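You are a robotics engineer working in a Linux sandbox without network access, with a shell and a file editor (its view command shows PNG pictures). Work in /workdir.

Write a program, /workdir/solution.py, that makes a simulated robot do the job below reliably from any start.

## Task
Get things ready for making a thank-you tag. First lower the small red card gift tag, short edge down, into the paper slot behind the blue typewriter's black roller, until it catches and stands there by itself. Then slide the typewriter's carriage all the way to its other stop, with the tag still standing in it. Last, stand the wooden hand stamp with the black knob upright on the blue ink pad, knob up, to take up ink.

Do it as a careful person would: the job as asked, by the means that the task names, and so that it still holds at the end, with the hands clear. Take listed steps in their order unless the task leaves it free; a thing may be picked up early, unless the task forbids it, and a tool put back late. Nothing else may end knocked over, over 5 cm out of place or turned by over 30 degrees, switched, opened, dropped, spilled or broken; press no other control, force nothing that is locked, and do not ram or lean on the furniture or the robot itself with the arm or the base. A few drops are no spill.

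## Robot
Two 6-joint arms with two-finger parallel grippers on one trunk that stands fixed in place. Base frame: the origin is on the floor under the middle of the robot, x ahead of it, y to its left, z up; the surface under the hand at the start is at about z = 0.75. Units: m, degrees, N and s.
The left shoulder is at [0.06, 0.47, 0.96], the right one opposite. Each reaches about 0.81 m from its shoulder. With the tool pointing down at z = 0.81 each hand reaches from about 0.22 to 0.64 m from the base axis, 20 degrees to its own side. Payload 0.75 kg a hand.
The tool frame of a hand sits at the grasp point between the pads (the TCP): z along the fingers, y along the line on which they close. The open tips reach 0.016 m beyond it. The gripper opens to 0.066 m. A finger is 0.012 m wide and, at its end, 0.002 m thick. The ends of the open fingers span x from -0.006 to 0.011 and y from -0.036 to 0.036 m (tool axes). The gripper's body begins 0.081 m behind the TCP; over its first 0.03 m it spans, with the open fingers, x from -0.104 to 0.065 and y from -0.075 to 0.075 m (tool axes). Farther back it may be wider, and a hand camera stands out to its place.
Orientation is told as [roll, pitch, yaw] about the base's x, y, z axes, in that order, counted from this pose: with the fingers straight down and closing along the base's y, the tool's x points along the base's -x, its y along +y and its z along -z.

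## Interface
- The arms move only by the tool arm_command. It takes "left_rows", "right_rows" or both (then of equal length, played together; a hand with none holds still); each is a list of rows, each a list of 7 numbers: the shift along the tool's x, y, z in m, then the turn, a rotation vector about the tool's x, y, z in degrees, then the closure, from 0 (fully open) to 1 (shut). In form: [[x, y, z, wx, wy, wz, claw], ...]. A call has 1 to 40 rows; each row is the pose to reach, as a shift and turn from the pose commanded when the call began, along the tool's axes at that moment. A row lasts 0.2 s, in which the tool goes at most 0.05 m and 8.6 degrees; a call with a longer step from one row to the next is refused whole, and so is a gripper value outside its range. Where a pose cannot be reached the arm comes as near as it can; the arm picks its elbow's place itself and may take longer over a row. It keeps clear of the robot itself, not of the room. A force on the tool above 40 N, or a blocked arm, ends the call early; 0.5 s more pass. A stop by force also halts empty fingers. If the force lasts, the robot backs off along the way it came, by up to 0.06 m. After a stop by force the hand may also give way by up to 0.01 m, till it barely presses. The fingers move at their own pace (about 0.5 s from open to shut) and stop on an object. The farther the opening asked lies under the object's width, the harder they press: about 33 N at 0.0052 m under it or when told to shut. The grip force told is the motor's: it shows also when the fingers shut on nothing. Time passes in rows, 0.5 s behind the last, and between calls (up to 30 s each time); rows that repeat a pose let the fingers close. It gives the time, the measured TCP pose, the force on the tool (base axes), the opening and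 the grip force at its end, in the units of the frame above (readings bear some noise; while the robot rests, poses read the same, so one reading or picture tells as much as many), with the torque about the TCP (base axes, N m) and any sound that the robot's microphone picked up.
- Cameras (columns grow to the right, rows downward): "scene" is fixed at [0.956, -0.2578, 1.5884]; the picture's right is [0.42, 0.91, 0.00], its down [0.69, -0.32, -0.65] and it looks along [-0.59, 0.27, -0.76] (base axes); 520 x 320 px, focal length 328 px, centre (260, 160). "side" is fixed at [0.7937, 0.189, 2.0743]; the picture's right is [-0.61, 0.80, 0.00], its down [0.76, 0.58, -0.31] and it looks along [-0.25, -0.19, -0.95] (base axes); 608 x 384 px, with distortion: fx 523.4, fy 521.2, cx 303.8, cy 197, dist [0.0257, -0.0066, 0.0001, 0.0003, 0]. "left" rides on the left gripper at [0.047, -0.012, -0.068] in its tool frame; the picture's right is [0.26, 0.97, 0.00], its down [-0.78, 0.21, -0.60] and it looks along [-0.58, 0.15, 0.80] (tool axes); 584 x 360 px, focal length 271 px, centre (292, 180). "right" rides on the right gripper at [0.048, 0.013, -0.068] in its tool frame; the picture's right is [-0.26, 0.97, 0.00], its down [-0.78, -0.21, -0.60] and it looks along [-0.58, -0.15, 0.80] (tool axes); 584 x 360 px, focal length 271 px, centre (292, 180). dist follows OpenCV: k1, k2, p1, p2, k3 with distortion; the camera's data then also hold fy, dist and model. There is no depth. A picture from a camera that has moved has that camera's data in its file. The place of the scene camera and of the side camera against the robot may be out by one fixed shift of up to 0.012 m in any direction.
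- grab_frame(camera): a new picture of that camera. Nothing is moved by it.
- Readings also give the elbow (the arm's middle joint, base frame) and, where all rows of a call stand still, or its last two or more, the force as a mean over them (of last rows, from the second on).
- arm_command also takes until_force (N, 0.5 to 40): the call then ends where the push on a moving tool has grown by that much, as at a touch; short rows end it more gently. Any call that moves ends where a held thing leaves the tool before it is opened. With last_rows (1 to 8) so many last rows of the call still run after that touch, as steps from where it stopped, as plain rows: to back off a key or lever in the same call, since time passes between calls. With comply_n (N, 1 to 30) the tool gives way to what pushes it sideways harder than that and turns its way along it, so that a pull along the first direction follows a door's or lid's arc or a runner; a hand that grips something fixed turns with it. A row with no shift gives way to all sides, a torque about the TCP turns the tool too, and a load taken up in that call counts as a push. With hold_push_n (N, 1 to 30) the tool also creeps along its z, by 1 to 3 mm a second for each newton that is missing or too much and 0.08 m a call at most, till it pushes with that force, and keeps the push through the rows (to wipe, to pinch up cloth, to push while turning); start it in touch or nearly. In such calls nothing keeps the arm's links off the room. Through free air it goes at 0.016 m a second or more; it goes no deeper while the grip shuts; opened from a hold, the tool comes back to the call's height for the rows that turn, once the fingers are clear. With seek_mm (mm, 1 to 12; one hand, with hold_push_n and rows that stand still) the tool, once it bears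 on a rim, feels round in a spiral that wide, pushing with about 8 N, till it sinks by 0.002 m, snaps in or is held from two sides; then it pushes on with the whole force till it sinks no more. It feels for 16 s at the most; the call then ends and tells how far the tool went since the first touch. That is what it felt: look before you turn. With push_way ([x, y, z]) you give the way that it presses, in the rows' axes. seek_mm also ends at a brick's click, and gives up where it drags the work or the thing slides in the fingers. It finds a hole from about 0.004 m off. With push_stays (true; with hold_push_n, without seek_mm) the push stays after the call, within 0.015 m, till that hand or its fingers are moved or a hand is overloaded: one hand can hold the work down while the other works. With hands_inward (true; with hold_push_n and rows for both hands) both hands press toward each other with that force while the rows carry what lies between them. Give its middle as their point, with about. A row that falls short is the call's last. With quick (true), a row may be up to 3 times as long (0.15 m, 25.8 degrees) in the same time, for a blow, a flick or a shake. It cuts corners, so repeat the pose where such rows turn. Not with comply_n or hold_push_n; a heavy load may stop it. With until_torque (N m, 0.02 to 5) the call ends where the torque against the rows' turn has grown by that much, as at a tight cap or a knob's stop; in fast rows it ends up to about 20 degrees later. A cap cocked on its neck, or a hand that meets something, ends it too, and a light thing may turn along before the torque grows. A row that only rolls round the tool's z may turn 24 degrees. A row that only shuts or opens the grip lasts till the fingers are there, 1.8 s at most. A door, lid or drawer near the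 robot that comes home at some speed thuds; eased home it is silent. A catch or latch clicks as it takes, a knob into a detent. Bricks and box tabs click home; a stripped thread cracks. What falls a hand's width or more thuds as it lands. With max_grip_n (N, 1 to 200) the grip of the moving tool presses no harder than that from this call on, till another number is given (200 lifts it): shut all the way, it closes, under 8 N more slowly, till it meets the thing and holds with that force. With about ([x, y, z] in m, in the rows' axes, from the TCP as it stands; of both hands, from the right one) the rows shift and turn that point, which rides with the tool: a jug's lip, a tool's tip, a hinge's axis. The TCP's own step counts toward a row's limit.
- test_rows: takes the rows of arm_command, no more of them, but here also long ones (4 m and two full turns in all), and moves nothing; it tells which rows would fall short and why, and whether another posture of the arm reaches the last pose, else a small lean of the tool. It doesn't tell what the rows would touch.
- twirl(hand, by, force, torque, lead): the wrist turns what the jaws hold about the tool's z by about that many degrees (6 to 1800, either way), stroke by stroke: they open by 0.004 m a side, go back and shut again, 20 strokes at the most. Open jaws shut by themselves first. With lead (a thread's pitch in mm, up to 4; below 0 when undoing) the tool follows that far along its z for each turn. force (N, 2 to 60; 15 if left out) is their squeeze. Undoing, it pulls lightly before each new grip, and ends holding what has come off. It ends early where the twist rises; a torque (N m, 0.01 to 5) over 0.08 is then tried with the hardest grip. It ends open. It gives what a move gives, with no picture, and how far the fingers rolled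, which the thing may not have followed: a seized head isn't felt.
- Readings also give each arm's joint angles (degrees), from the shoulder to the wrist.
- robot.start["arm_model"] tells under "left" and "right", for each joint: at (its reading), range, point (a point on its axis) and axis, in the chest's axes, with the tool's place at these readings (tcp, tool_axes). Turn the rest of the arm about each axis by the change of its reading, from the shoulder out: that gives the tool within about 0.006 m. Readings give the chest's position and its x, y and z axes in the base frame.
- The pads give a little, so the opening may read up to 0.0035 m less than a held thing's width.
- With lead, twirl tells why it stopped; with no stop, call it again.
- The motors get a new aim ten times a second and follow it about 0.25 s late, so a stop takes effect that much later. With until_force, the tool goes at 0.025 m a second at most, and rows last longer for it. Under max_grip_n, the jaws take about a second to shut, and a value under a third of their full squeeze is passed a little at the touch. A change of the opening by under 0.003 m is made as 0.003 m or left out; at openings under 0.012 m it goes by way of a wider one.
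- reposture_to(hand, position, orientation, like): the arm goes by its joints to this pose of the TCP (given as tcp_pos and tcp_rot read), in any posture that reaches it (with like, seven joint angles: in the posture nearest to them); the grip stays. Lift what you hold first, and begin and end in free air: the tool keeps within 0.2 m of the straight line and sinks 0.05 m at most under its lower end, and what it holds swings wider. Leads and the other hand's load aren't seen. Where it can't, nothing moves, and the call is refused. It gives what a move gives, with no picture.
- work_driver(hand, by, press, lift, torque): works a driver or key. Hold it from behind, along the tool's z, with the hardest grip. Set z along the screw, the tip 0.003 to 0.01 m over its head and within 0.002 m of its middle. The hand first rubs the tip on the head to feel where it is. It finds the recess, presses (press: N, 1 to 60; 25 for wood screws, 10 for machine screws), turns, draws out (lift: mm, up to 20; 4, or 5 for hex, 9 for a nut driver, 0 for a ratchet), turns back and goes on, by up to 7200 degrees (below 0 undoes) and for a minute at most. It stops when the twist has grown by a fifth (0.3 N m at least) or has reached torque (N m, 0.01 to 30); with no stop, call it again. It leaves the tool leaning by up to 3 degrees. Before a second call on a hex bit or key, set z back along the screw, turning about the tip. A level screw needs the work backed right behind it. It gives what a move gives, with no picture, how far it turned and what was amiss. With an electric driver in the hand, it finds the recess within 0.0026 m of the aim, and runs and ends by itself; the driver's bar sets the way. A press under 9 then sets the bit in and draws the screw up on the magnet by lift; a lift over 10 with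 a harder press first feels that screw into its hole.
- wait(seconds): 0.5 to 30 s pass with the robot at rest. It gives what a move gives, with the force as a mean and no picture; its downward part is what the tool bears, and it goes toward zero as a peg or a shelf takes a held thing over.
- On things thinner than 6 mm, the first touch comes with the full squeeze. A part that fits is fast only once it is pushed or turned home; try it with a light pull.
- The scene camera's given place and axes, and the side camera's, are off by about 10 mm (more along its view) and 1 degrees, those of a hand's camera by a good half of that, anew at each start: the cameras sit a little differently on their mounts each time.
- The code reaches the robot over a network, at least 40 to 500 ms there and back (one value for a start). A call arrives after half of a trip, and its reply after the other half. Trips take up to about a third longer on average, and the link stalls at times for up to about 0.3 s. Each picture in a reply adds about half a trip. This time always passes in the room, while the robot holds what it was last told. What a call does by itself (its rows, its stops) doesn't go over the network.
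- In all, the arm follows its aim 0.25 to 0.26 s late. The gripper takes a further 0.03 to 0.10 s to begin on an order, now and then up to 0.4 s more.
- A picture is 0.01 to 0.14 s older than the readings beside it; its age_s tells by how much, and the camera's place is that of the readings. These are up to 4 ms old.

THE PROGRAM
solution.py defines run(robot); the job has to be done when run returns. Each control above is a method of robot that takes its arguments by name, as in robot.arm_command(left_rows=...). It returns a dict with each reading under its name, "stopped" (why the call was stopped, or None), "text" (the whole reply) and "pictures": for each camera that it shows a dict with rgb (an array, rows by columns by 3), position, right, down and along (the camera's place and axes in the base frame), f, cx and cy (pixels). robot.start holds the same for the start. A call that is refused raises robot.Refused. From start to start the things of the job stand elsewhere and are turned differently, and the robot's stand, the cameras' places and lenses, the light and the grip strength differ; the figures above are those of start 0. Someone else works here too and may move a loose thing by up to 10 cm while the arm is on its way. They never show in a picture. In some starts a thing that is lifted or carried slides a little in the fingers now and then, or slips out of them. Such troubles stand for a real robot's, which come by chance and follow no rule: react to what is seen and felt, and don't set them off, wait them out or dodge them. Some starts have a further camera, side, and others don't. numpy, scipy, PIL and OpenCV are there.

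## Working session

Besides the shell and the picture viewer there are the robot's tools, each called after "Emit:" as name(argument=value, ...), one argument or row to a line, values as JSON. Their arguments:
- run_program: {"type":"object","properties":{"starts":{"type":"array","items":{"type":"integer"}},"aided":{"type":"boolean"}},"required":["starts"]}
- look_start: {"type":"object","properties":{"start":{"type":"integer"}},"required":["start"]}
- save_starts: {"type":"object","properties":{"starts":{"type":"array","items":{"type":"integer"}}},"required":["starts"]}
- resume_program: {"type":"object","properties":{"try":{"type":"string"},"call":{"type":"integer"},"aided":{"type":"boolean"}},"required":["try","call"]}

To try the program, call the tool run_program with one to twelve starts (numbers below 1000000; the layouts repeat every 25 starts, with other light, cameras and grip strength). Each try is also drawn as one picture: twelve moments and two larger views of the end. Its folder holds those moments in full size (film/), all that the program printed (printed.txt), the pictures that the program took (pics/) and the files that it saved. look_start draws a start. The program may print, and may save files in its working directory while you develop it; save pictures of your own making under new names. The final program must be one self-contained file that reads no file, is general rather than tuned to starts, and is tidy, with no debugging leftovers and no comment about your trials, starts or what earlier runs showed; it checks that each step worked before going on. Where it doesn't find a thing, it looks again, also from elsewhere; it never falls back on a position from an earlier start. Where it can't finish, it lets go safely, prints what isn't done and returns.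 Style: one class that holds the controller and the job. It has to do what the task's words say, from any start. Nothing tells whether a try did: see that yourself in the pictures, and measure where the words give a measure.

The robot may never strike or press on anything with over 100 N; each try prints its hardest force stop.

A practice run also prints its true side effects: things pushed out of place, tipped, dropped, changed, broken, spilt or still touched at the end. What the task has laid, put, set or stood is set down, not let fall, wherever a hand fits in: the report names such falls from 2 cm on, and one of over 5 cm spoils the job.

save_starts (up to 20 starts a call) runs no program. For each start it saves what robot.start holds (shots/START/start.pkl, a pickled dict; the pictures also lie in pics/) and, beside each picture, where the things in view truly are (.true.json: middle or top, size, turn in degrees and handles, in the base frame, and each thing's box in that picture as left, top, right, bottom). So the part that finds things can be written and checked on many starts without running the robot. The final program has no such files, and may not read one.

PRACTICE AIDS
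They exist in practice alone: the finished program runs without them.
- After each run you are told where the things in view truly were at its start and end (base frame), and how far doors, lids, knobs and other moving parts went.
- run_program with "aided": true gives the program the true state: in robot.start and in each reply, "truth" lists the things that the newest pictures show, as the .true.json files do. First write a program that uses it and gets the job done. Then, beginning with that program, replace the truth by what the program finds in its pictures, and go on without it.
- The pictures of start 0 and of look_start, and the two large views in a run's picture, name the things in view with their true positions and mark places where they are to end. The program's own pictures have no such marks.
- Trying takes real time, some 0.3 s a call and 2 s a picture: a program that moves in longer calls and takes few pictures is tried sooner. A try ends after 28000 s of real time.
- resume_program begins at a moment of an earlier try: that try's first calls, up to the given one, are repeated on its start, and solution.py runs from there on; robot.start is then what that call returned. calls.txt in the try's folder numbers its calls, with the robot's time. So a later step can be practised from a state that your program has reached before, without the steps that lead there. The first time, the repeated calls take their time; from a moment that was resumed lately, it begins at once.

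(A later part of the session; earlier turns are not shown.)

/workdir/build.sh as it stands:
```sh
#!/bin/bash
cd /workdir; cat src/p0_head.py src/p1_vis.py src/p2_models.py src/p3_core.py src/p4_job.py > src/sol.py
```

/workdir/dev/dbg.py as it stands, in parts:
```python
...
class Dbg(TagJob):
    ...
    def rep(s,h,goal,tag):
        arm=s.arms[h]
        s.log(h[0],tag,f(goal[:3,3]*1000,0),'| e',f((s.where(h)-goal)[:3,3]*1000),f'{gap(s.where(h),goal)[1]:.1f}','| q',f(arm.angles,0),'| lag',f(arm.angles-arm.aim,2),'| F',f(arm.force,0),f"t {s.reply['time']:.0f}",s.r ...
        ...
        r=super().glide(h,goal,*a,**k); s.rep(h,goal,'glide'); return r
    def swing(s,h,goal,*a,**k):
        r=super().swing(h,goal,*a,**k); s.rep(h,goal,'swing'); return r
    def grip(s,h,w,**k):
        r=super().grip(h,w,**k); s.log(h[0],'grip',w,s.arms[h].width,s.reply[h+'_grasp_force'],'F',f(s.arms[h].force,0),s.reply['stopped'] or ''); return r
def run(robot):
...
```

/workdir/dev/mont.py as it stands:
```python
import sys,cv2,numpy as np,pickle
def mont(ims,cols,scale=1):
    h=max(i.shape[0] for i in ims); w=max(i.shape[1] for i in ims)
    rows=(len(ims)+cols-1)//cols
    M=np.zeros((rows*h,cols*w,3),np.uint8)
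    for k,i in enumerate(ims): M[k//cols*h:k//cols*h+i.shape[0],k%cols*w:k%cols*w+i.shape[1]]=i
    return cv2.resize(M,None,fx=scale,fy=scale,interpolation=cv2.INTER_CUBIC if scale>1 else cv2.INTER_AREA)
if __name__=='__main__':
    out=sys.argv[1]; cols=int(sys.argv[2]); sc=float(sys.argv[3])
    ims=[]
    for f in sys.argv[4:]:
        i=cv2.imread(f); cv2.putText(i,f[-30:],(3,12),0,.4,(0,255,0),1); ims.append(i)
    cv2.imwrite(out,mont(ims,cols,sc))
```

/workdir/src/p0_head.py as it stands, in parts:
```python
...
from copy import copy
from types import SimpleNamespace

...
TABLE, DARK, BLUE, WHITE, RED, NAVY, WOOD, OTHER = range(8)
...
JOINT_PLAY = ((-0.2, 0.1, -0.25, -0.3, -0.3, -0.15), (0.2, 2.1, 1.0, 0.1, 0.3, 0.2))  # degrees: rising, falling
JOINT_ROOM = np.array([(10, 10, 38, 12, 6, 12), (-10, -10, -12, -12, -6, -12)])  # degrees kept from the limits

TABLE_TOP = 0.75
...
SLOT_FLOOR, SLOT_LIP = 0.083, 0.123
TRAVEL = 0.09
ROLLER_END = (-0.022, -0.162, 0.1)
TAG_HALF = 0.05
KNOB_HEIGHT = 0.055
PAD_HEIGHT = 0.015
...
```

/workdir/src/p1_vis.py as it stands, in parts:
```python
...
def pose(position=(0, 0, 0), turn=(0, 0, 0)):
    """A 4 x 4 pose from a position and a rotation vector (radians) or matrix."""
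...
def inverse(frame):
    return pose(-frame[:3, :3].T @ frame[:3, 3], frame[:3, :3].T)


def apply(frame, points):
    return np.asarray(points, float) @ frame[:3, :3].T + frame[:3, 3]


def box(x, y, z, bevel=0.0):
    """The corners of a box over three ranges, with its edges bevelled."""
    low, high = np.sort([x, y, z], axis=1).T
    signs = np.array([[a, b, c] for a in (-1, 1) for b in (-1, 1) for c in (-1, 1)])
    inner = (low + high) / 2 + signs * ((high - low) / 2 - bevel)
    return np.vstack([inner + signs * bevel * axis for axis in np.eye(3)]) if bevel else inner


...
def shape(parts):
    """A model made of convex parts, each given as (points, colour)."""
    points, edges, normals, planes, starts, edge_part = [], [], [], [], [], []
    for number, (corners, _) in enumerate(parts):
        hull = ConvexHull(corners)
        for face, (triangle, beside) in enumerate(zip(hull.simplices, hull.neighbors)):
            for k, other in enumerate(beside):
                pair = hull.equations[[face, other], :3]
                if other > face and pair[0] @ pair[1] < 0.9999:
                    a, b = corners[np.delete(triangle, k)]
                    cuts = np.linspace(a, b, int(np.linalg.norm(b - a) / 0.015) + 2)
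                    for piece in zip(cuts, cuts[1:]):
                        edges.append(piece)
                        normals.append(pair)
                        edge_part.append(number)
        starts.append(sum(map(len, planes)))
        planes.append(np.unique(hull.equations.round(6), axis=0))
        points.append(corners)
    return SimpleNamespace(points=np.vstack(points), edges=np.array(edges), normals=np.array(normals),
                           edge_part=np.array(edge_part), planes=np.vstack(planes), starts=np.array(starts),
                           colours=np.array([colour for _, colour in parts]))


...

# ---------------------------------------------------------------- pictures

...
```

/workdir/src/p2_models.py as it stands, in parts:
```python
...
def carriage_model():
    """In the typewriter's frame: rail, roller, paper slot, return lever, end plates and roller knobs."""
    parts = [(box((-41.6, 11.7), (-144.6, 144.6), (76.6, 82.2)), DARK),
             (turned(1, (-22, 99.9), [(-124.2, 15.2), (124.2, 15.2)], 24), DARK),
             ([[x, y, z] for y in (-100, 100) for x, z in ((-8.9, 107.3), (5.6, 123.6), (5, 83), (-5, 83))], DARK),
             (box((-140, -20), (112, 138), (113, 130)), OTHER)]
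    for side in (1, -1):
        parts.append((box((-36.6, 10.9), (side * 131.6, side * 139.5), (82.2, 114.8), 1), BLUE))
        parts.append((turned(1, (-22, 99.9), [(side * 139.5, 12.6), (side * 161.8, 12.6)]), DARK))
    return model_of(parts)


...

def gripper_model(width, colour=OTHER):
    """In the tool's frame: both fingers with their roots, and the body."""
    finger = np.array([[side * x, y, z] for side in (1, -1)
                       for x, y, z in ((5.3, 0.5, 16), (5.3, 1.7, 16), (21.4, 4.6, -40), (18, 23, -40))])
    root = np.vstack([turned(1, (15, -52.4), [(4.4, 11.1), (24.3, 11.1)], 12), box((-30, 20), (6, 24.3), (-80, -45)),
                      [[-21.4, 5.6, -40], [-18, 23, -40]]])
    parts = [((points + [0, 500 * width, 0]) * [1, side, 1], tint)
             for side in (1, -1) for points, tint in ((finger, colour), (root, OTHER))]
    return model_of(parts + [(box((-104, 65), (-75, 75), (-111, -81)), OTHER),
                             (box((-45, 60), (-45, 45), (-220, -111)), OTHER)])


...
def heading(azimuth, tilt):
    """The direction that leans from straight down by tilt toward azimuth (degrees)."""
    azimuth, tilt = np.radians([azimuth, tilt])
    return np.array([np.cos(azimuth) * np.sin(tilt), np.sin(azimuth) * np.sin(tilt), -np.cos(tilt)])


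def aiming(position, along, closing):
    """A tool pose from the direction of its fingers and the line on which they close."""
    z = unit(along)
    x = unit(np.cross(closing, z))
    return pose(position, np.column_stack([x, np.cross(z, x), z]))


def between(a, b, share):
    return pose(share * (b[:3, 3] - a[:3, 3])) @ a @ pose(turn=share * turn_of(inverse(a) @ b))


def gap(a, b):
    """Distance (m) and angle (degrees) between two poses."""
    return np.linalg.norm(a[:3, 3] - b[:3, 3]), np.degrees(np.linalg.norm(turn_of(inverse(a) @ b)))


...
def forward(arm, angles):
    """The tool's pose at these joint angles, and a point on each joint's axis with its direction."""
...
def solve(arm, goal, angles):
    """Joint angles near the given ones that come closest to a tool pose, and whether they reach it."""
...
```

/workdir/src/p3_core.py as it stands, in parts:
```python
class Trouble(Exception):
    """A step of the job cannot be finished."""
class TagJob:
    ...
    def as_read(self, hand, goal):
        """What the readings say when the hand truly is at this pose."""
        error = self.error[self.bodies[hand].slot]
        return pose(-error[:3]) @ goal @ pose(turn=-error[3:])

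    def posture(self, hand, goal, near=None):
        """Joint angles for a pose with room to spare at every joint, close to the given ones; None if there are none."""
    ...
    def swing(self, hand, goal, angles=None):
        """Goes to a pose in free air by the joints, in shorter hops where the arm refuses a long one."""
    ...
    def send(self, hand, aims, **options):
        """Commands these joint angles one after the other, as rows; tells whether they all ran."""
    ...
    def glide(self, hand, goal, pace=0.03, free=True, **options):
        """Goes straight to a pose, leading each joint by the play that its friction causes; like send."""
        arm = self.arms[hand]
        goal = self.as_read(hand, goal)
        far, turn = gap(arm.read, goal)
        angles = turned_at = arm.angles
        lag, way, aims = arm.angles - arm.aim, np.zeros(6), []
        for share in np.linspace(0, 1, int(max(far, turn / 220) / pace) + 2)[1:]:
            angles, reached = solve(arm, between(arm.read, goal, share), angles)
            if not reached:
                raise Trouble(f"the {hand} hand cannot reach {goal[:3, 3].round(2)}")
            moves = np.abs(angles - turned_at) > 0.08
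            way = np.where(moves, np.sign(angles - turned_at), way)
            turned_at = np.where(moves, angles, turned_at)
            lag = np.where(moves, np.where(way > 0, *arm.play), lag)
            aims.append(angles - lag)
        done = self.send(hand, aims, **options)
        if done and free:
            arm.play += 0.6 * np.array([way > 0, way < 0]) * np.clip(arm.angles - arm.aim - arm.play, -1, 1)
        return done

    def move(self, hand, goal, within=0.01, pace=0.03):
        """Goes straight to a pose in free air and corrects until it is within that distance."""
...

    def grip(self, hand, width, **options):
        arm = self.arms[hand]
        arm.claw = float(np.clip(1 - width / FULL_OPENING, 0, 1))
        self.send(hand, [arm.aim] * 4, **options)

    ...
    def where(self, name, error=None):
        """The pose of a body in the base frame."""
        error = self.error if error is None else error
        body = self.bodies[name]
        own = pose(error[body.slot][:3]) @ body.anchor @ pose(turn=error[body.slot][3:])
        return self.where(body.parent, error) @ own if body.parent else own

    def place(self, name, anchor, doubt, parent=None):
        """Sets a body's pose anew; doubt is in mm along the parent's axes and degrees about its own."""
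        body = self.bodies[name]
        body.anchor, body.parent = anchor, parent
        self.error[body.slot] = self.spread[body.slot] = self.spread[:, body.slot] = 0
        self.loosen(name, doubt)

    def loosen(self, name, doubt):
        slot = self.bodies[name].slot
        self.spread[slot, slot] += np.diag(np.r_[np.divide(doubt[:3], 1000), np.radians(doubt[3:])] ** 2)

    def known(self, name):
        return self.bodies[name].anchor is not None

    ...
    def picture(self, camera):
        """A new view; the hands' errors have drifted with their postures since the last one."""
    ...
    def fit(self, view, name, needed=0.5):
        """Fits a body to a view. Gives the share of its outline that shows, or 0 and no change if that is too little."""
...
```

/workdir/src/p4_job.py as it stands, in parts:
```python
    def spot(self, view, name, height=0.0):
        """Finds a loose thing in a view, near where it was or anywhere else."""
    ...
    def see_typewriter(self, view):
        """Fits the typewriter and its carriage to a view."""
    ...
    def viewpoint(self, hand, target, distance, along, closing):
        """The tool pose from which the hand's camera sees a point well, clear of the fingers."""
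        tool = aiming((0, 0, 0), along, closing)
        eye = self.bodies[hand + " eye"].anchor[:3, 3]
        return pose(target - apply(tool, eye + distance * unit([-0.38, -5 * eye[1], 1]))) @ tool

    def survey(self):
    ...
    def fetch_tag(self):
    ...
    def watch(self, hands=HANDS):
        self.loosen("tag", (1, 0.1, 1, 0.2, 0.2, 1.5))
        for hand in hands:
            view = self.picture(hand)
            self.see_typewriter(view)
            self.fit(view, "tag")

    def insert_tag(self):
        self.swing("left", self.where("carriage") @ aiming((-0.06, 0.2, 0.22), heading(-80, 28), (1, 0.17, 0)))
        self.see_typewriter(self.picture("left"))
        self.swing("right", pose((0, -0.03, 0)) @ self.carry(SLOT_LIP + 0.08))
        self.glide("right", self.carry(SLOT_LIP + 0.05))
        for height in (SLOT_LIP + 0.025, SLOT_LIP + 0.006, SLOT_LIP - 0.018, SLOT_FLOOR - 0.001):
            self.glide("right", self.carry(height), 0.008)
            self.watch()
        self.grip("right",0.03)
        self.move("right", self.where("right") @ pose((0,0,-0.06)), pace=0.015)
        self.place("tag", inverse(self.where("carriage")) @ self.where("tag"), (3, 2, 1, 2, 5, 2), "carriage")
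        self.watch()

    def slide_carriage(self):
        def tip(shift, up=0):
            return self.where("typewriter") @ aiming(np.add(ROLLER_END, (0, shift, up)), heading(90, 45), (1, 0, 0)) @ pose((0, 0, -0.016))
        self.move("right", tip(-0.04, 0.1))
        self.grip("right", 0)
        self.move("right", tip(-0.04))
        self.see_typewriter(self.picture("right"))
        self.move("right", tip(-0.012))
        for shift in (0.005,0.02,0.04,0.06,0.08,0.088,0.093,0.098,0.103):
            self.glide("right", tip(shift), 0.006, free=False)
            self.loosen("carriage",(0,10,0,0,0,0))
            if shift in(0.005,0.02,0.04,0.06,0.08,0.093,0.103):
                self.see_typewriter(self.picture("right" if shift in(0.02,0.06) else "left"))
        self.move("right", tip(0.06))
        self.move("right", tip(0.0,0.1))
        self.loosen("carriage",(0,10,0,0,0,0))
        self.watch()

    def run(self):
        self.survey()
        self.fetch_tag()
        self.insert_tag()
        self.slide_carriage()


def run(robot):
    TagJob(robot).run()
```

```bash
cd /workdir; sed -n '/grip 0 /,$p' $(ls -d runs/* | tail -1)/log.txt | grep -v 'fit  typewriter 0.[789]' | sed 's/| hand.*//'
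```

```text
r grip 0 0.0013 29.3 F    -6    -2     9 
r glide   482  -301   873 | e  -0.6  -0.3  -0.8 0.3 | q    13    29   136   -24   -65    93 | lag  0.01  2.01 -0.24  0.26  0.03 -0.16 | F     9     2   -14 t 28 
PIC 9 right
   fit  tag        0.99  err   0.1   0.1  -0.2   0.2  -0.6   0.3 | foot  86.4 -277.5 108.4 tilt  56.8  -0.9   0.2 
r glide   482  -301  1042 | e  -1.4  -0.8  -0.1 0.3 | q    13    -4   132   -41   -35   118 | lag -0.01  1.85  1.08  0.75 -0.37 -0.86 | F     0    -1   -10 t 30 
l swing   418   194   969 | e   0.5   2.3  -1.7 0.6 | q    28     9   101    26    55   -63 | lag -0.25  0.16 -0.01 -0.23  0.29  0.34 | F     2    -0     7 t 32 
PIC 10 left
   fit  carriage   0.91 travel -0.1 
r swing   485  -107  1044 | e   1.0  -3.1  -8.5 1.1 | q    30    31    56    31    78   113 | lag -0.15  0.34  0.69 -0.60 -0.12 -0.08 | F   -21   -13    -8 t 37 
r glide   484   -65  1014 | e   0.3  -0.3  -2.0 0.6 | q    34    37    52    30    74   116 | lag -0.17  0.14  1.05  0.01  0.22 -0.08 | F   -21   -15    -6 t 38 
r glide   484   -55   989 | e  -0.8  -0.2  -3.7 0.5 | q    35    38    54    31    71   115 | lag -0.12  0.26  0.04 -0.46  0.18  0.53 | F     3     2     7 t 40 
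PIC 11 left
   fit  carriage   0.90 travel -0.1 
   fit  tag        1.00  err   0.1   0.1  -0.4   0.2  -0.6   0.4 | foot   3.6 -30.6 145.0 tilt  -0.5  -0.0  -0.8 
PIC 12 right
   fit  carriage   0.00 travel -0.1 
   fit  tag        0.99  err   0.6   0.4  -1.4   0.1  -0.6   0.1 | foot   2.0 -25.3 146.6 tilt  -0.8   1.2  -0.8 
r glide   484   -47   968 | e   0.5  -1.3  -2.5 0.5 | q    36    38    57    29    67   116 | lag -0.26  2.18 -0.18  0.04  0.48 -0.15 | F    19    11     3 t 43 
PIC 13 left
   fit  carriage   0.89 travel -0.1 
   fit  tag        0.98  err   0.6   0.4  -1.1   0.1  -0.5   0.4 | foot  -0.4 -24.5 125.8 tilt  -0.5  -0.0  -0.1 
PIC 14 right
   fit  carriage   0.98 travel 0.1 
   fit  tag        0.99  err   0.6   0.3  -1.1   0.1  -0.7   0.0 | foot   0.3 -25.9 125.5 tilt  -0.5  -0.3   0.2 
r glide   484   -38   944 | e  -0.4   0.5  -2.4 0.4 | q    37    40    58    30    64   115 | lag -0.21  0.60 -0.43 -0.26  0.66  0.44 | F     2    -0     5 t 47 
PIC 15 left
   fit  carriage   0.88 travel 0.1 
   fit  tag        0.98  err   0.5   0.3  -1.1   0.1  -0.6   0.2 | foot  -1.6 -13.5 102.4 tilt  -0.4   0.1  -0.1 
PIC 16 right
   fit  carriage   1.00 travel 0.2 
   fit  tag        0.99  err   0.7   0.3  -1.2   0.1  -0.7   0.1 | foot  -1.4 -13.8 102.4 tilt  -0.4  -0.1  -0.1 
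r glide   484   -29   921 | e  -0.5  -0.0   0.4 0.1 | q    38    42    58    30    61   114 | lag -0.15  0.27 -0.09 -0.41  0.41  0.58 | F     3     1     7 t 50 
PIC 17 left
   fit  carriage   0.87 travel 0.2 
   fit  tag        0.92  err   1.3   0.4  -2.8   0.2  -0.5   0.8 | foot  -0.8  -4.5  84.5 tilt  -0.1   0.7   0.2 
PIC 18 right
   fit  carriage   1.00 travel 0.2 
   fit  tag        0.99  err   0.8   0.4  -2.6   0.2  -0.4   0.4 | foot  -0.8  -4.7  84.2 tilt  -0.1   0.4   0.3 
r grip 0.03 0.0304 0.2 F   -11    -7     1 
r glide   483   -62   967 | e  -0.9   0.2  -8.9 0.9 | q    35    37    61    29    66   113 | lag  0.24  2.78  0.06 -0.21 -0.40  0.18 | F    20    15    -2 t 55 
PIC 19 left
   fit  carriage   0.86 travel 0.2 
   fit  tag        0.00  err   0.0   0.0   0.0   0.0   0.0   0.0 | foot  -2.4 -39.5 120.0 tilt  -0.6  -0.4  -0.2 
PIC 20 right
   fit  carriage   0.96 travel 0.1 
   fit  tag        0.57  err   8.1   2.7   1.3   0.1  -2.6  -2.3 | foot   8.0 -38.8 121.4 tilt   2.1  -2.7  -0.1 
r glide   463  -218   961 | e   0.5  -0.4   1.8 0.3 | q    16    18    96    48    62    80 | lag  0.15  2.36 -0.25 -0.61 -0.19  0.42 | F    16     6    -3 t 60 
r grip 0 0.0 20.7 F    15     5    -3 
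r glide   463  -218   861 | e   1.9   0.0   1.7 0.3 | q    16    28   102    57    52    64 | lag -0.29  0.35 -0.49 -0.43  0.63  0.25 | F     3     0     5 t 63 
PIC 21 right
   fit  typewriter 0.59 483.4  -4.7 749.6 rot  -0.0   0.0   0.0 
   fit  carriage   0.90 travel 0.3 
r glide   462  -190   861 | e   2.1  -0.0   1.8 0.6 | q    20    29   101    60    51    65 | lag -0.22  0.15  0.83 -0.66  0.18 -0.03 | F   -13    -6     4 t 64 
r glide   462  -173   861 | e   6.8  -9.6  -2.2 1.5 | q    20    30   100    60    49    66 | lag -1.42  0.25  1.16 -0.64 -0.33 -0.40 | F   -14   -17     3 t 66 
PIC 22 left
   fit  carriage   0.84 travel 0.9 
r glide   462  -158   861 | e  15.6 -16.3  -0.4 3.0 | q    21    31    98    60    48    69 | lag -2.45  0.29  0.73 -0.66 -0.55  0.02 | F    -9   -17     2 t 68 
PIC 23 right
   fit  carriage   0.68 travel 3.0 
r glide   461  -138   861 | e  18.5 -21.0   2.1 2.7 | q    23    32    95    58    48    72 | lag -3.08 -0.04  0.74 -0.54 -0.66 -0.82 | F    -5   -20     5 t 71 
PIC 24 left
   fit  carriage   0.85 travel 1.7 
r glide   461  -118   861 | e  21.4 -26.6  -2.7 3.5 | q    25    33    93    57    47    75 | lag -3.58  0.17  1.20 -1.24 -0.60 -0.46 | F    -9   -26     5 t 74 
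PIC 25 right
   fit  typewriter 0.50 483.4  -4.8 749.6 rot  -0.0   0.0  -0.0 
   fit  carriage   0.71 travel 14.4 
r glide   461   -98   861 | e  21.9 -27.3  -5.0 3.5 | q    27    35    90    57    45    78 | lag -3.63  0.34  1.36 -1.19 -0.58 -0.67 | F    -9   -28     4 t 78 
PIC 26 left
   fit  carriage   0.80 travel 34.9 
r glide   461   -90   861 | e  21.9 -26.6  -4.8 3.1 | q    28    36    89    56    46    79 | lag -3.58  0.44  1.08 -1.47 -0.75 -0.49 | F   -11   -27     3 t 80 
r glide   461   -85   861 | e  21.5 -26.7  -3.9 3.0 | q    28    36    88    56    46    80 | lag -3.60  0.36  1.02 -1.66 -0.42 -0.21 | F   -10   -27     4 t 82 
PIC 27 left
   fit  carriage   0.77 travel 48.5 
r glide   461   -80   861 | e  21.8 -27.5  -4.6 3.0 | q    29    36    87    56    46    81 | lag -3.70  0.40  1.09 -1.60 -0.52 -0.24 | F    -9   -27     5 t 85 
r glide   461   -75   861 | e  21.5 -26.4  -3.8 3.0 | q    29    37    86    55    46    82 | lag -3.58  0.34  1.08 -1.53 -0.60 -0.08 | F   -11   -28     5 t 87 
PIC 28 left
   fit  carriage   0.79 travel 59.0 
r glide   461  -118   861 | e   9.2  -4.4   4.0 2.1 | q    27    33    93    59    46    76 | lag -0.65  2.14 -0.51  0.04 -1.06  0.62 | F    18     6    -4 t 89 
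r glide   461  -118   861 | e   7.3  -5.5   5.3 1.5 | q    27    33    93    59    47    75 | lag -1.16 -0.33 -0.31  0.56 -1.04  0.21 | F     8    -2     9 t 90 
r glide   461  -118   861 | e   7.0  -6.0   5.1 1.1 | q    27    33    93    58    47    76 | lag -1.71 -0.61  0.73  0.12 -0.87  0.18 | F    -9   -16     8 t 91 
r glide   461  -118   861 | e   7.0  -6.0   5.1 1.0 | q    27    33    93    58    47    76 | lag -2.28 -0.87 -0.59 -0.43 -0.73  0.57 | F    10    -9    13 t 92 
r glide   461  -118   861 | e   7.4  -5.9   4.9 1.1 | q    27    33    93    58    47    75 | lag -2.86 -1.12 -0.65 -0.28  0.33  0.10 | F     9   -14    18 t 93 
r glide   461  -178   961 | e  -4.0   3.1  -1.7 1.3 | q    22    20    94    50    60    83 | lag  0.18  2.48  0.67 -0.11 -0.34 -0.32 | F    -2     1    -9 t 94 
PIC 29 left
   fit  carriage   0.77 travel 58.8 
   fit  tag        0.00  err   8.1   2.7   1.3   0.1  -2.6  -2.3 | foot   8.1 -38.8 121.4 tilt   2.0  -2.7  -0.1 
PIC 30 right
   fit  carriage   0.71 travel 59.2 
   fit  tag        0.00  err   8.1   2.7   1.3   0.1  -2.6  -2.3 | foot   8.1 -38.8 121.4 tilt   2.0  -2.7  -0.1 
```

```bash
cd /workdir/runs/012_start1; python ../../dev/mont.py ../../view/a.png 3 0.5 v12.jpg v21.jpg v23.jpg v25.jpg v28.jpg v30.jpg
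```

```text
(no output)
```

View /workdir/view/a.png

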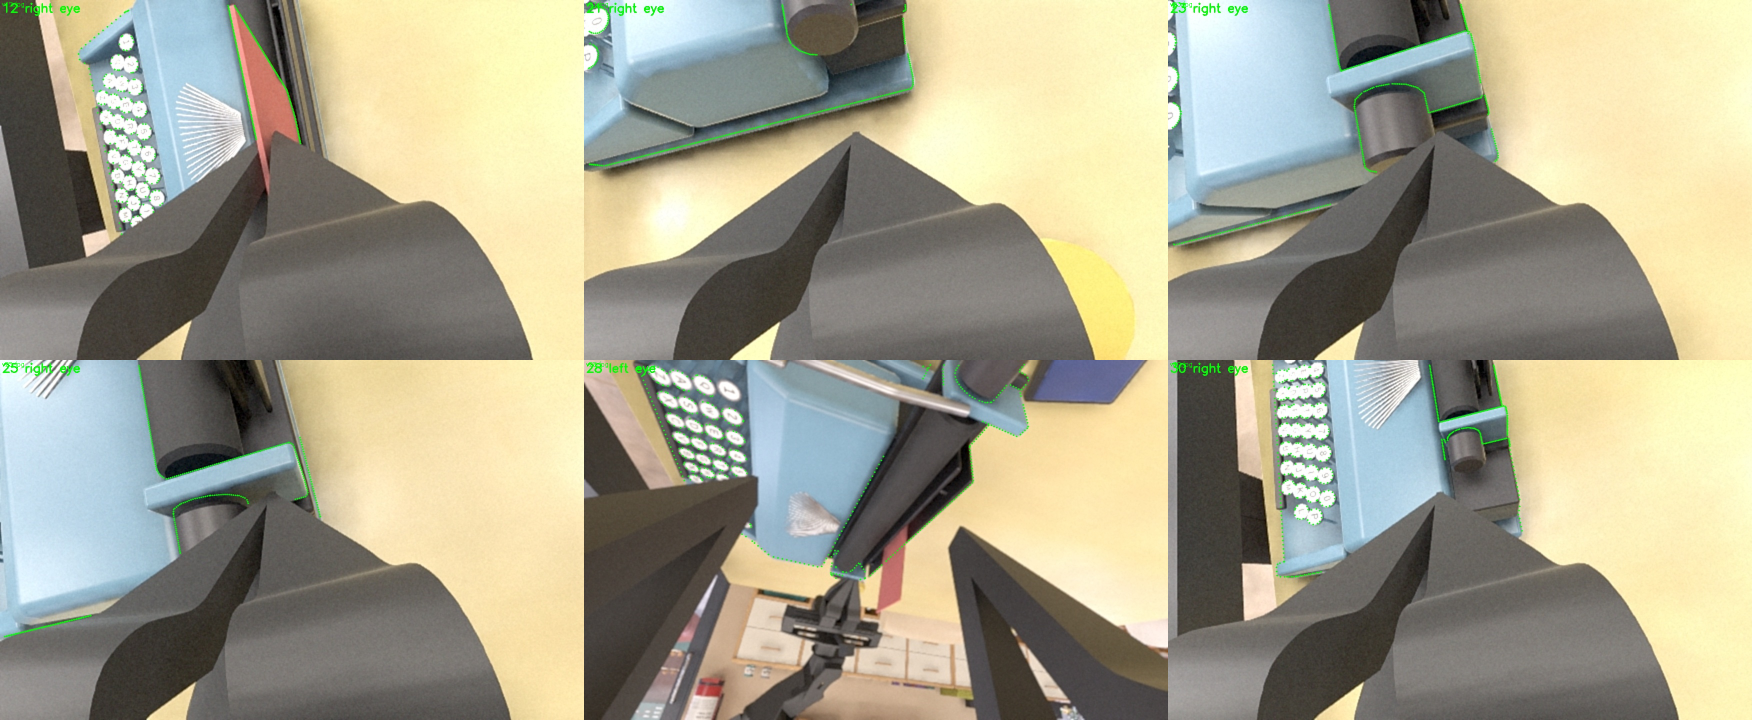

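```bash
cd /workdir; python - <<'E'
s=open('src/p0_head.py').read()
s=s.replace('''JOINT_ROOM =''','''JOINT_GIVE = np.array([1.3, 0.22, 0.25, 1.0, 1.5, 5.5])  # degrees for each N m
JOINT_ROOM =''')
s=s.replace("TRAVEL = 0.09\n","SAFE_HEIGHT = 1.0  # the tool clears everything on the table here\nTRAVEL = 0.09\n")
open('src/p0_head.py','w').write(s)
s=open('src/p1_vis.py').read()
s=s.replace('''# ---------------------------------------------------------------- pictures''','''def clearance(model, frame, other, other_frame):
    """About how far two models are apart; below zero where they overlap."""
    def nearest(solid, points):
        beyond = points @ solid.planes[:, :3].T + solid.planes[:, 3]
        return np.maximum.reduceat(beyond, solid.starts, axis=1).min()
    relative = inverse(frame) @ other_frame
    return min(nearest(model, apply(relative, other.marks)), nearest(other, apply(inverse(relative), model.marks)))


# ---------------------------------------------------------------- pictures''')
s=s.replace('''    return SimpleNamespace(points=np.vstack(points), edges=np.array(edges), normals=np.array(normals),
                           edge_part''','''    ends = np.reshape(edges, (-1, 3))
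    marks = ends[np.unique((ends / 0.006).round(), axis=0, return_index=True)[1]]
    return SimpleNamespace(marks=marks, edges=np.array(edges), normals=np.array(normals),
                           edge_part''')
s=s.replace("    points, edges, normals, planes, starts, edge_part = [], [], [], [], [], []","    edges, normals, planes, starts, edge_part = [], [], [], [], []").replace("        points.append(corners)\n","")
open('src/p1_vis.py','w').write(s)
s=open('src/p2_models.py').read()
s=s.replace("(box((-140, -20), (112, 138), (113, 130)), OTHER)","(box((-143, -15), (115, 145), (113, 130)), OTHER)")
s=s.replace('''                             (box((-45, 60), (-45, 45), (-220, -111)), OTHER)])''','''                             (box((20, 75), (-38, 38), (-100, -78)), OTHER),
                             (box((-45, 60), (-45, 45), (-220, -111)), OTHER)])''')
open('src/p2_models.py','w').write(s)
s=open('src/p3_core.py').read()
s=s.replace('''            arm.play += 0.6 * np.array([way > 0, way < 0]) * np.clip(arm.angles - arm.aim - arm.play, -1, 1)
''','''            learned = arm.play + 0.6 * np.array([way > 0, way < 0]) * (arm.angles - arm.aim - arm.play)
            arm.play = JOINT_PLAY + np.clip(learned - JOINT_PLAY, -PLAY_RANGE, PLAY_RANGE)
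''')
s=s.replace('''    def grip(self''','''    def shove(self, hand, goal, force):
        """Goes on to a pose under load, keeping the present push and adding a force (N, base axes) to it."""
        arm = self.arms[hand]
        goal = self.as_read(hand, goal)
        tool, points, axes = forward(arm, arm.angles)
        step = solve(arm, goal, arm.angles)[0] - arm.angles + JOINT_GIVE * (np.cross(axes, tool[:3, 3] - points) @ force)
        rows = int(gap(arm.read, goal)[0] / 0.006) + 2
        return self.send(hand, list(np.linspace(arm.aim, arm.aim + step, rows + 1)[1:]))

    def grip(self''')
open('src/p3_core.py','w').write(s)
s=open('src/p0_head.py').read()
s=s.replace('''JOINT_GIVE =''','''PLAY_RANGE = np.array([0.2, 1.0, 0.8, 0.6, 0.5, 0.3])
JOINT_GIVE =''')
open('src/p0_head.py','w').write(s)

s=open('src/p4_job.py').read()
a=s.index('        self.grip("right",0.03)'); b=s.index('def run(robot)')
s=s[:a]+'''        self.place("tag", inverse(self.where("carriage")) @ self.where("tag"), (3, 2, 1, 2, 5, 2), "carriage")
        self.grip("right", 0.03)
        self.move("right", self.where("right") @ pose((0, 0, -0.06)), pace=0.015)
        self.watch()

    def travel(self):
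        return (inverse(self.where("typewriter")) @ self.where("carriage"))[1, 3]

    def slide_carriage(self):
        def at(travel, up=0.0):
            tip = np.add(ROLLER_END, (0, travel, up))
            return self.where("typewriter") @ aiming(tip, heading(90, 45), (1, 0, 0)) @ pose((0, 0, -0.016))

        def reached():
            return apply(inverse(self.where("typewriter")) @ self.where("right"), (0, 0, 0.016))[1] - ROLLER_END[1]

        self.move("right", at(self.travel() - 0.04, 0.1))
        self.grip("right", 0)
        self.move("right", at(self.travel() - 0.025, 0.02))
        self.see_typewriter(self.picture("right"))
        self.move("right", at(self.travel() - 0.004), 0.004, 0.01)
        along, push, step, at_end = self.where("typewriter")[:3, 1], 0, 0.006, 0
        for _ in range(40):
            before = reached()
            extra = 0 if step else 1.5 + 0.1 * push
            push += extra
            self.shove("right", at(before + step), extra * along)
            gone = reached() - before
            if gone > max(0.5 * step, 0.001):
                step = np.clip(min(2.5 * gone, TRAVEL + 0.002 - reached()), 0.003, 0.02)
                at_end = 0
            else:
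                at_end += not step and reached() > TRAVEL - 0.008
                step = 0
            print(f'{reached()*1000:.1f}/{push:.1f}',end=' ')
            if at_end >= 2 or push > 30:
                break
        print()
        self.place("carriage", pose((0, reached(), 0)), (0, 4, 0, 0, 0, 0), "typewriter")
        self.glide("right", at(reached() - 0.03, 0.01), free=False)
        self.move("right", at(reached() - 0.02, 0.1))
        self.loosen("typewriter", (3, 3, 0, 0, 0, 0.7))
        self.watch()
        self.move("right", pose((0, -0.12, 0.06)) @ self.where("right"))

    def room(self, tool, width, names):
        """How far a gripper at this pose stays from the table and these things."""
        gripper = gripper_model(width)
        return min(apply(tool, gripper.marks)[:, 2].min() - TABLE_TOP,
                   *(clearance(gripper, tool, self.bodies[name].model, self.where(name)) for name in names))

    def lane(self, tool):
        """The way out from a grasp: a little up, back along the fingers, then straight up."""
        back = pose((0, 0, 0.012)) @ tool @ pose((0, 0, -0.08))
        return [tool, back, pose((0, 0, SAFE_HEIGHT - back[2, 3])) @ back]

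    def lane_cost(self, tool, held, near=None):
        """How awkward a grasp's lane is for the left arm, and the joint angles at its top."""
        arm, (low, back, top) = self.arms["left"], self.lane(tool)
        angles = self.posture("left", low, near)
        if angles is None:
            return np.inf, None
        cost, room = 0, 1
        for step in [low, between(low, back, 0.3), between(low, back, 0.65), back, between(back, top, 0.4), top]:
            angles, reached = solve(arm, self.as_read("left", step), angles)
            if not reached or abs(angles[4]) < 15 or (np.abs(angles - np.clip(angles, *(arm.limits + JOINT_ROOM))) > 3).any():
                return np.inf, None
            cost = max(cost, max(0, 35 - abs(angles[4])) + max(0, 55 - angles[2]) + 0.1 * abs(angles[3]))
            for name in ("typewriter", "carriage", "tag"):
                other = self.bodies[name].model, self.where(name)
                room = min(room, clearance(gripper_model(0.055), step, *other),
                           clearance(self.bodies["stamp"].model, step @ held, *other) + 0.015)
            if room < 0.006:
                return np.inf, None
        return cost + 2500 * max(0, 0.03 - room), angles

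    def plan_setting(self, held, near):
        """The best way to stand the stamp, held like this, on the pad: its cost, its turn on the pad, joint angles."""
        options = []
        for yaw in (0, 180, 15, -15, 165, 195, 30, -30, 150, 210, 60, -60, 120, 240, 90, 270):
            askew = 0.5 * abs((yaw + 90) % 180 - 90)
            if options and min(options)[0] < askew:
                break
            cost, angles = self.lane_cost(self.stamp_on_pad(yaw) @ inverse(held), held, near)
            if angles is not None:
                options.append((cost + askew + 0.04 * np.abs(angles - near).sum(), yaw, angles))
        return min(options, default=(np.inf, None, None))

    def stamp_on_pad(self, yaw):
        return self.where("pad") @ pose((0, 0, PAD_HEIGHT), (0, 0, np.radians(yaw)))

    def plan_grasp(self):
        """The best grasp on the stamp's knob, in the stamp's frame, and the joint angles at the top of its lane."""
        options = []
        for tilt in (0, 20, 35, 50):
            if options and min(options)[0] < tilt:
                break
            picks = []
            for azimuth in range(0, 360, 30):
                for side in (1, -1) if tilt else (1,):
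                    grasp = aiming((0, 0, KNOB_HEIGHT), heading(azimuth, tilt), heading(azimuth + 90 * side, 90))
                    cost, angles = self.lane_cost(self.where("stamp") @ grasp, inverse(grasp))
                    if angles is not None:
                        picks.append((cost + tilt + 0.04 * np.abs(angles - self.arms["left"].angles).sum(), grasp, angles))
            for cost, grasp, angles in sorted(picks, key=lambda pick: pick[0])[:6]:
                if not options or cost < min(options)[0]:
                    options.append((cost + self.plan_setting(inverse(grasp), angles)[0], len(options), grasp, angles))
        if not options or min(options)[0] == np.inf:
            raise Trouble("there is no clear way to take the stamp to the pad")
        print('plan',min(options)[0],np.degrees(np.arccos(-min(options)[2][2,2])),min(options)[3])
        return min(options)[2:]

    def overlook(self, x, y):
        """A view for the left hand's camera from a safe height onto a place on the table."""
        azimuth = np.degrees(np.arctan2(y - 0.47, x - 0.06))
        reach = np.hypot(y - 0.47, x - 0.06)
        tilt = np.clip(100 * (reach - 0.45), -15, 25)
        tool = self.viewpoint("left", np.array([x, y, TABLE_TOP]), 0.33, heading(azimuth, tilt), heading(azimuth + 90, 90))
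        return pose((0, 0, SAFE_HEIGHT - tool[2, 3])) @ tool

    def seek(self, name):
        places = [self.where(name)[:2, 3]] if self.known(name) else []
        for x, y in places + [(0.35, 0.25), (0.55, 0.25), (0.35, 0.45), (0.6, 0.45)]:
            self.swing("left", self.overlook(x, y))
            view = self.picture("left")
            self.fit(view, "typewriter")
            if self.spot(view, name):
                return
        raise Trouble(f"the {name} is nowhere to be seen")

    def ink_stamp(self):
        self.move("left", pose((0, 0.05, 0.04)) @ self.where("left"))
        self.seek("pad")
        self.seek("stamp")
        grasp, angles = self.plan_grasp()
        self.swing("left", None, angles)
        self.grip("left", 0.055)
        self.move("left", self.lane(self.where("stamp") @ grasp)[1])
        self.spot(self.picture("left"), "stamp")
        self.move("left", self.where("stamp") @ grasp @ pose((0, 0, -0.035)), 0.004)
        self.spot(self.picture("left"), "stamp")
        self.move("left", self.where("stamp") @ grasp, 0.003, 0.015)
        self.grip("left", 0)
        self.place("stamp", inverse(grasp), (3, 1, 3, 2, 5, 5), "left")
        low, back, top = self.lane(self.where("left"))
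        self.move("left", pose((0, 0, 0.012)) @ low, pace=0.01)
        self.move("left", back, pace=0.02)
        self.move("left", top)
        self.fit(self.picture("left"), "stamp")
        held = inverse(self.where("left")) @ self.where("stamp")
        cost, yaw, angles = self.plan_setting(held, self.arms["left"].angles)
        print('set',cost,yaw,angles)
        self.swing("left", None, angles)
        def goal():
            return self.stamp_on_pad(yaw) @ inverse(self.where("stamp")) @ self.where("left")
        for step in (None, 1, 0):
            if step is not None:
                self.move("left", self.lane(goal())[1] if step else pose((0, 0, 0.015)) @ goal(), 0.004)
            view = self.picture("left")
            self.loosen("stamp", (1, 0.2, 1, 1, 2, 2))
            self.fit(view, "stamp")
            self.spot(view, "pad")
        self.glide("left", pose((0, 0, -0.003)) @ goal(), 0.004, free=False)
        self.place("stamp", self.stamp_on_pad(yaw), (3, 3, 1, 1, 1, 3))
        self.grip("left", 0.055)
        low, back, top = self.lane(self.where("left"))
        self.move("left", back, pace=0.015)
        view = self.picture("left")
        self.fit(view, "pad")
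        self.fit(view, "stamp")
        self.move("left", top)

    def run(self):
        self.survey()
        self.fetch_tag()
        self.insert_tag()
        self.slide_carriage()
        self.ink_stamp()


'''+s[b:]
a=s.index('    def room(self'); b=s.index('    def lane(self')
s=s[:a]+s[b:]
open('src/p4_job.py','w').write(s)
s=open('src/p2_models.py').read()
s=s.replace('def gripper_model(','@lru_cache\ndef gripper_model(')
open('src/p2_models.py','w').write(s)
s=open('src/p0_head.py').read()
s=s.replace('from types','from functools import lru_cache\nfrom types')
open('src/p0_head.py','w').write(s)
s=open('dev/dbg.py').read()
s=s.replace('''    def swing(s,h,goal,*a,**k):
        r=super().swing(h,goal,*a,**k); s.rep(h,goal,'swing'); return r''','''    def swing(s,h,goal,*a,**k):
        r=super().swing(h,goal,*a,**k); s.rep(h,goal if goal is not None else s.where(h),'swing'); return r
    def shove(s,h,goal,*a,**k):
        r=super().shove(h,goal,*a,**k); s.rep(h,goal,'shove'); return r''')
open('dev/dbg.py','w').write(s)
E
./build.sh
```

```text
(no output)
```

Emit:
run_program(
  starts=[1],
)

```text
start 1: the program ran to its end; ended at 115 s after 91 calls; force stops 11, the hardest at 40 N; side effects: none; picture: runs/013_start1/film.png
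truly, at the start (base frame, m): gift tag middle [0.53, -0.28, 0.819], turned -90.0 degrees; typewriter paper slot top [0.486, 0.0, 0.833], turned -90.0 degrees; typewriter carriage middle [0.469, 0.002, 0.846], slid to 0.0 (shut 0.0, open 0.09); thanks stamp middle [0.422, 0.219, 0.784], turned 175.0 degrees; blue ink pad middle [0.568, 0.219, 0.757], turned 112.0 degrees; digit 0 key middle [0.328, -0.09, 0.819], slid to -0.0 (shut 0.0, open 0.009); digit 9 key middle [0.328, -0.068, 0.819], slid to -0.0 (shut 0.0, open 0.009); digit 8 key middle [0.328, -0.045, 0.819], slid to -0.0 (shut 0.0, open 0.009); letter o key middle [0.307, -0.079, 0.81], slid to -0.0 (shut 0.0, open 0.009); letter p key middle [0.307, -0.101, 0.81], slid to -0.0 (shut 0.0, open 0.009); letter i key middle [0.307, -0.056, 0.81], slid to -0.0 (shut 0.0, open 0.009); digit 7 key middle [0.328, -0.023, 0.819], slid to -0.0 (shut 0.0, open 0.009); letter u key middle [0.307, -0.034, 0.81], slid to -0.0 (shut 0.0, open 0.009); letter l key middle [0.286, -0.09, 0.801], slid to -0.0 (shut 0.0, open 0.009); letter k key middle [0.286, -0.068, 0.801], slid to -0.0 (shut 0.0, open 0.009); digit 6 key middle [0.328, 0.0, 0.819], slid to -0.0 (shut 0.0, open 0.009)
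truly, at the end (base frame, m): gift tag middle [0.485, 0.085, 0.883], turned -90.0 degrees; typewriter paper slot top [0.486, 0.089, 0.833], turned -90.0 degrees; typewriter carriage middle [0.469, 0.091, 0.846], slid to 0.0886 (shut 0.0, open 0.09); thanks stamp middle [0.422, 0.219, 0.784], turned 175.0 degrees; blue ink pad middle [0.568, 0.219, 0.757], turned 112.0 degrees; digit 1 key middle [0.328, 0.112, 0.819], slid to -0.0 (shut 0.0, open 0.009); letter q key middle [0.307, 0.101, 0.81], slid to -0.0 (shut 0.0, open 0.009); digit 2 key middle [0.328, 0.09, 0.819], slid to -0.0 (shut 0.0, open 0.009); gum arabic pot middle [0.53, -0.28, 0.784], turned -90.0 degrees; letter w key middle [0.307, 0.079, 0.81], slid to -0.0 (shut 0.0, open 0.009); digit 3 key middle [0.328, 0.067, 0.819], slid to -0.0 (shut 0.0, open 0.009); letter a key middle [0.286, 0.09, 0.801], slid to -0.0 (shut 0.0, open 0.009); digit 0 key middle [0.328, -0.09, 0.819], slid to -0.0 (shut 0.0, open 0.009); letter e key middle [0.307, 0.056, 0.81], slid to -0.0 (shut 0.0, open 0.009); letter s key middle [0.286, 0.067, 0.801], slid to -0.0 (shut 0.0, open 0.009); digit 4 key middle [0.328, 0.045, 0.819], slid to -0.0 (shut 0.0, open 0.009)
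truly, parts that move: typewriter carriage slides from 0 (shut) to 90 (open) mm: 0 at the start, 0 to 90 on the way, 88.6 at the end; digit 0 key slides from 0 (shut) to 9 (open) mm: -0 at the start, -0 to -0 on the way, -0 at the end; digit 9 key slides from 0 (shut) to 9 (open) mm: -0 at the start, -0 to -0 on the way, -0 at the end; digit 8 key slides from 0 (shut) to 9 (open) mm: -0 at the start, -0 to -0 on the way, -0 at the end; letter o key slides from 0 (shut) to 9 (open) mm: -0 at the start, -0 to -0 on the way, -0 at the end; letter p key slides from 0 (shut) to 9 (open) mm: -0 at the start, -0 to -0 on the way, -0 at the end; letter i key slides from 0 (shut) to 9 (open) mm: -0 at the start, -0 to -0 on the way, -0 at the end; digit 7 key slides from 0 (shut) to 9 (open) mm: -0 at the start, -0 to -0 on the way, -0 at the end
lean 35 [ 34.72175762  37.76245882  52.7733368   30.74258019  71.91524407
 115.8910007 ]
-4.8/0.0 -4.8/1.5 -4.8/3.1 -1.7/5.0 6.1/5.0 31.7/5.0 70.6/5.0 77.4/5.0 78.2/7.0 80.1/9.2 81.2/9.2 82.5/11.6 88.6/11.6 88.6/11.6 89.7/14.2 96.2/14.2 96.3/14.2 97.7/17.2 105.6/17.2 106.0/17.2 107.1/20.4 107.1/20.4 115.3/23.9 119.5/23.9 119.1/23.9 122.5/27.8 126.9/27.8 127.4/27.8 128.0/32.1 
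Traceback (most recent call last):
  File "/workdir/dev/dbg.py", line 57, in run
    try: j.run()
         ~~~~~^^
  File "/workdir/src/sol.py", line 951, in run
    self.ink_stamp()
    ~~~~~~~~~~~~~~^^
  File "/workdir/src/sol.py", line 908, in ink_stamp
    grasp, angles = self.plan_grasp()
                    ~~~~~~~~~~~~~~~^^
  File "/workdir/src/sol.py", line 882, in plan_grasp
    raise Trouble("there is no clear way to take the stamp to the pad")
sol.Trouble: there is no clear way to take the stamp to the pad
```

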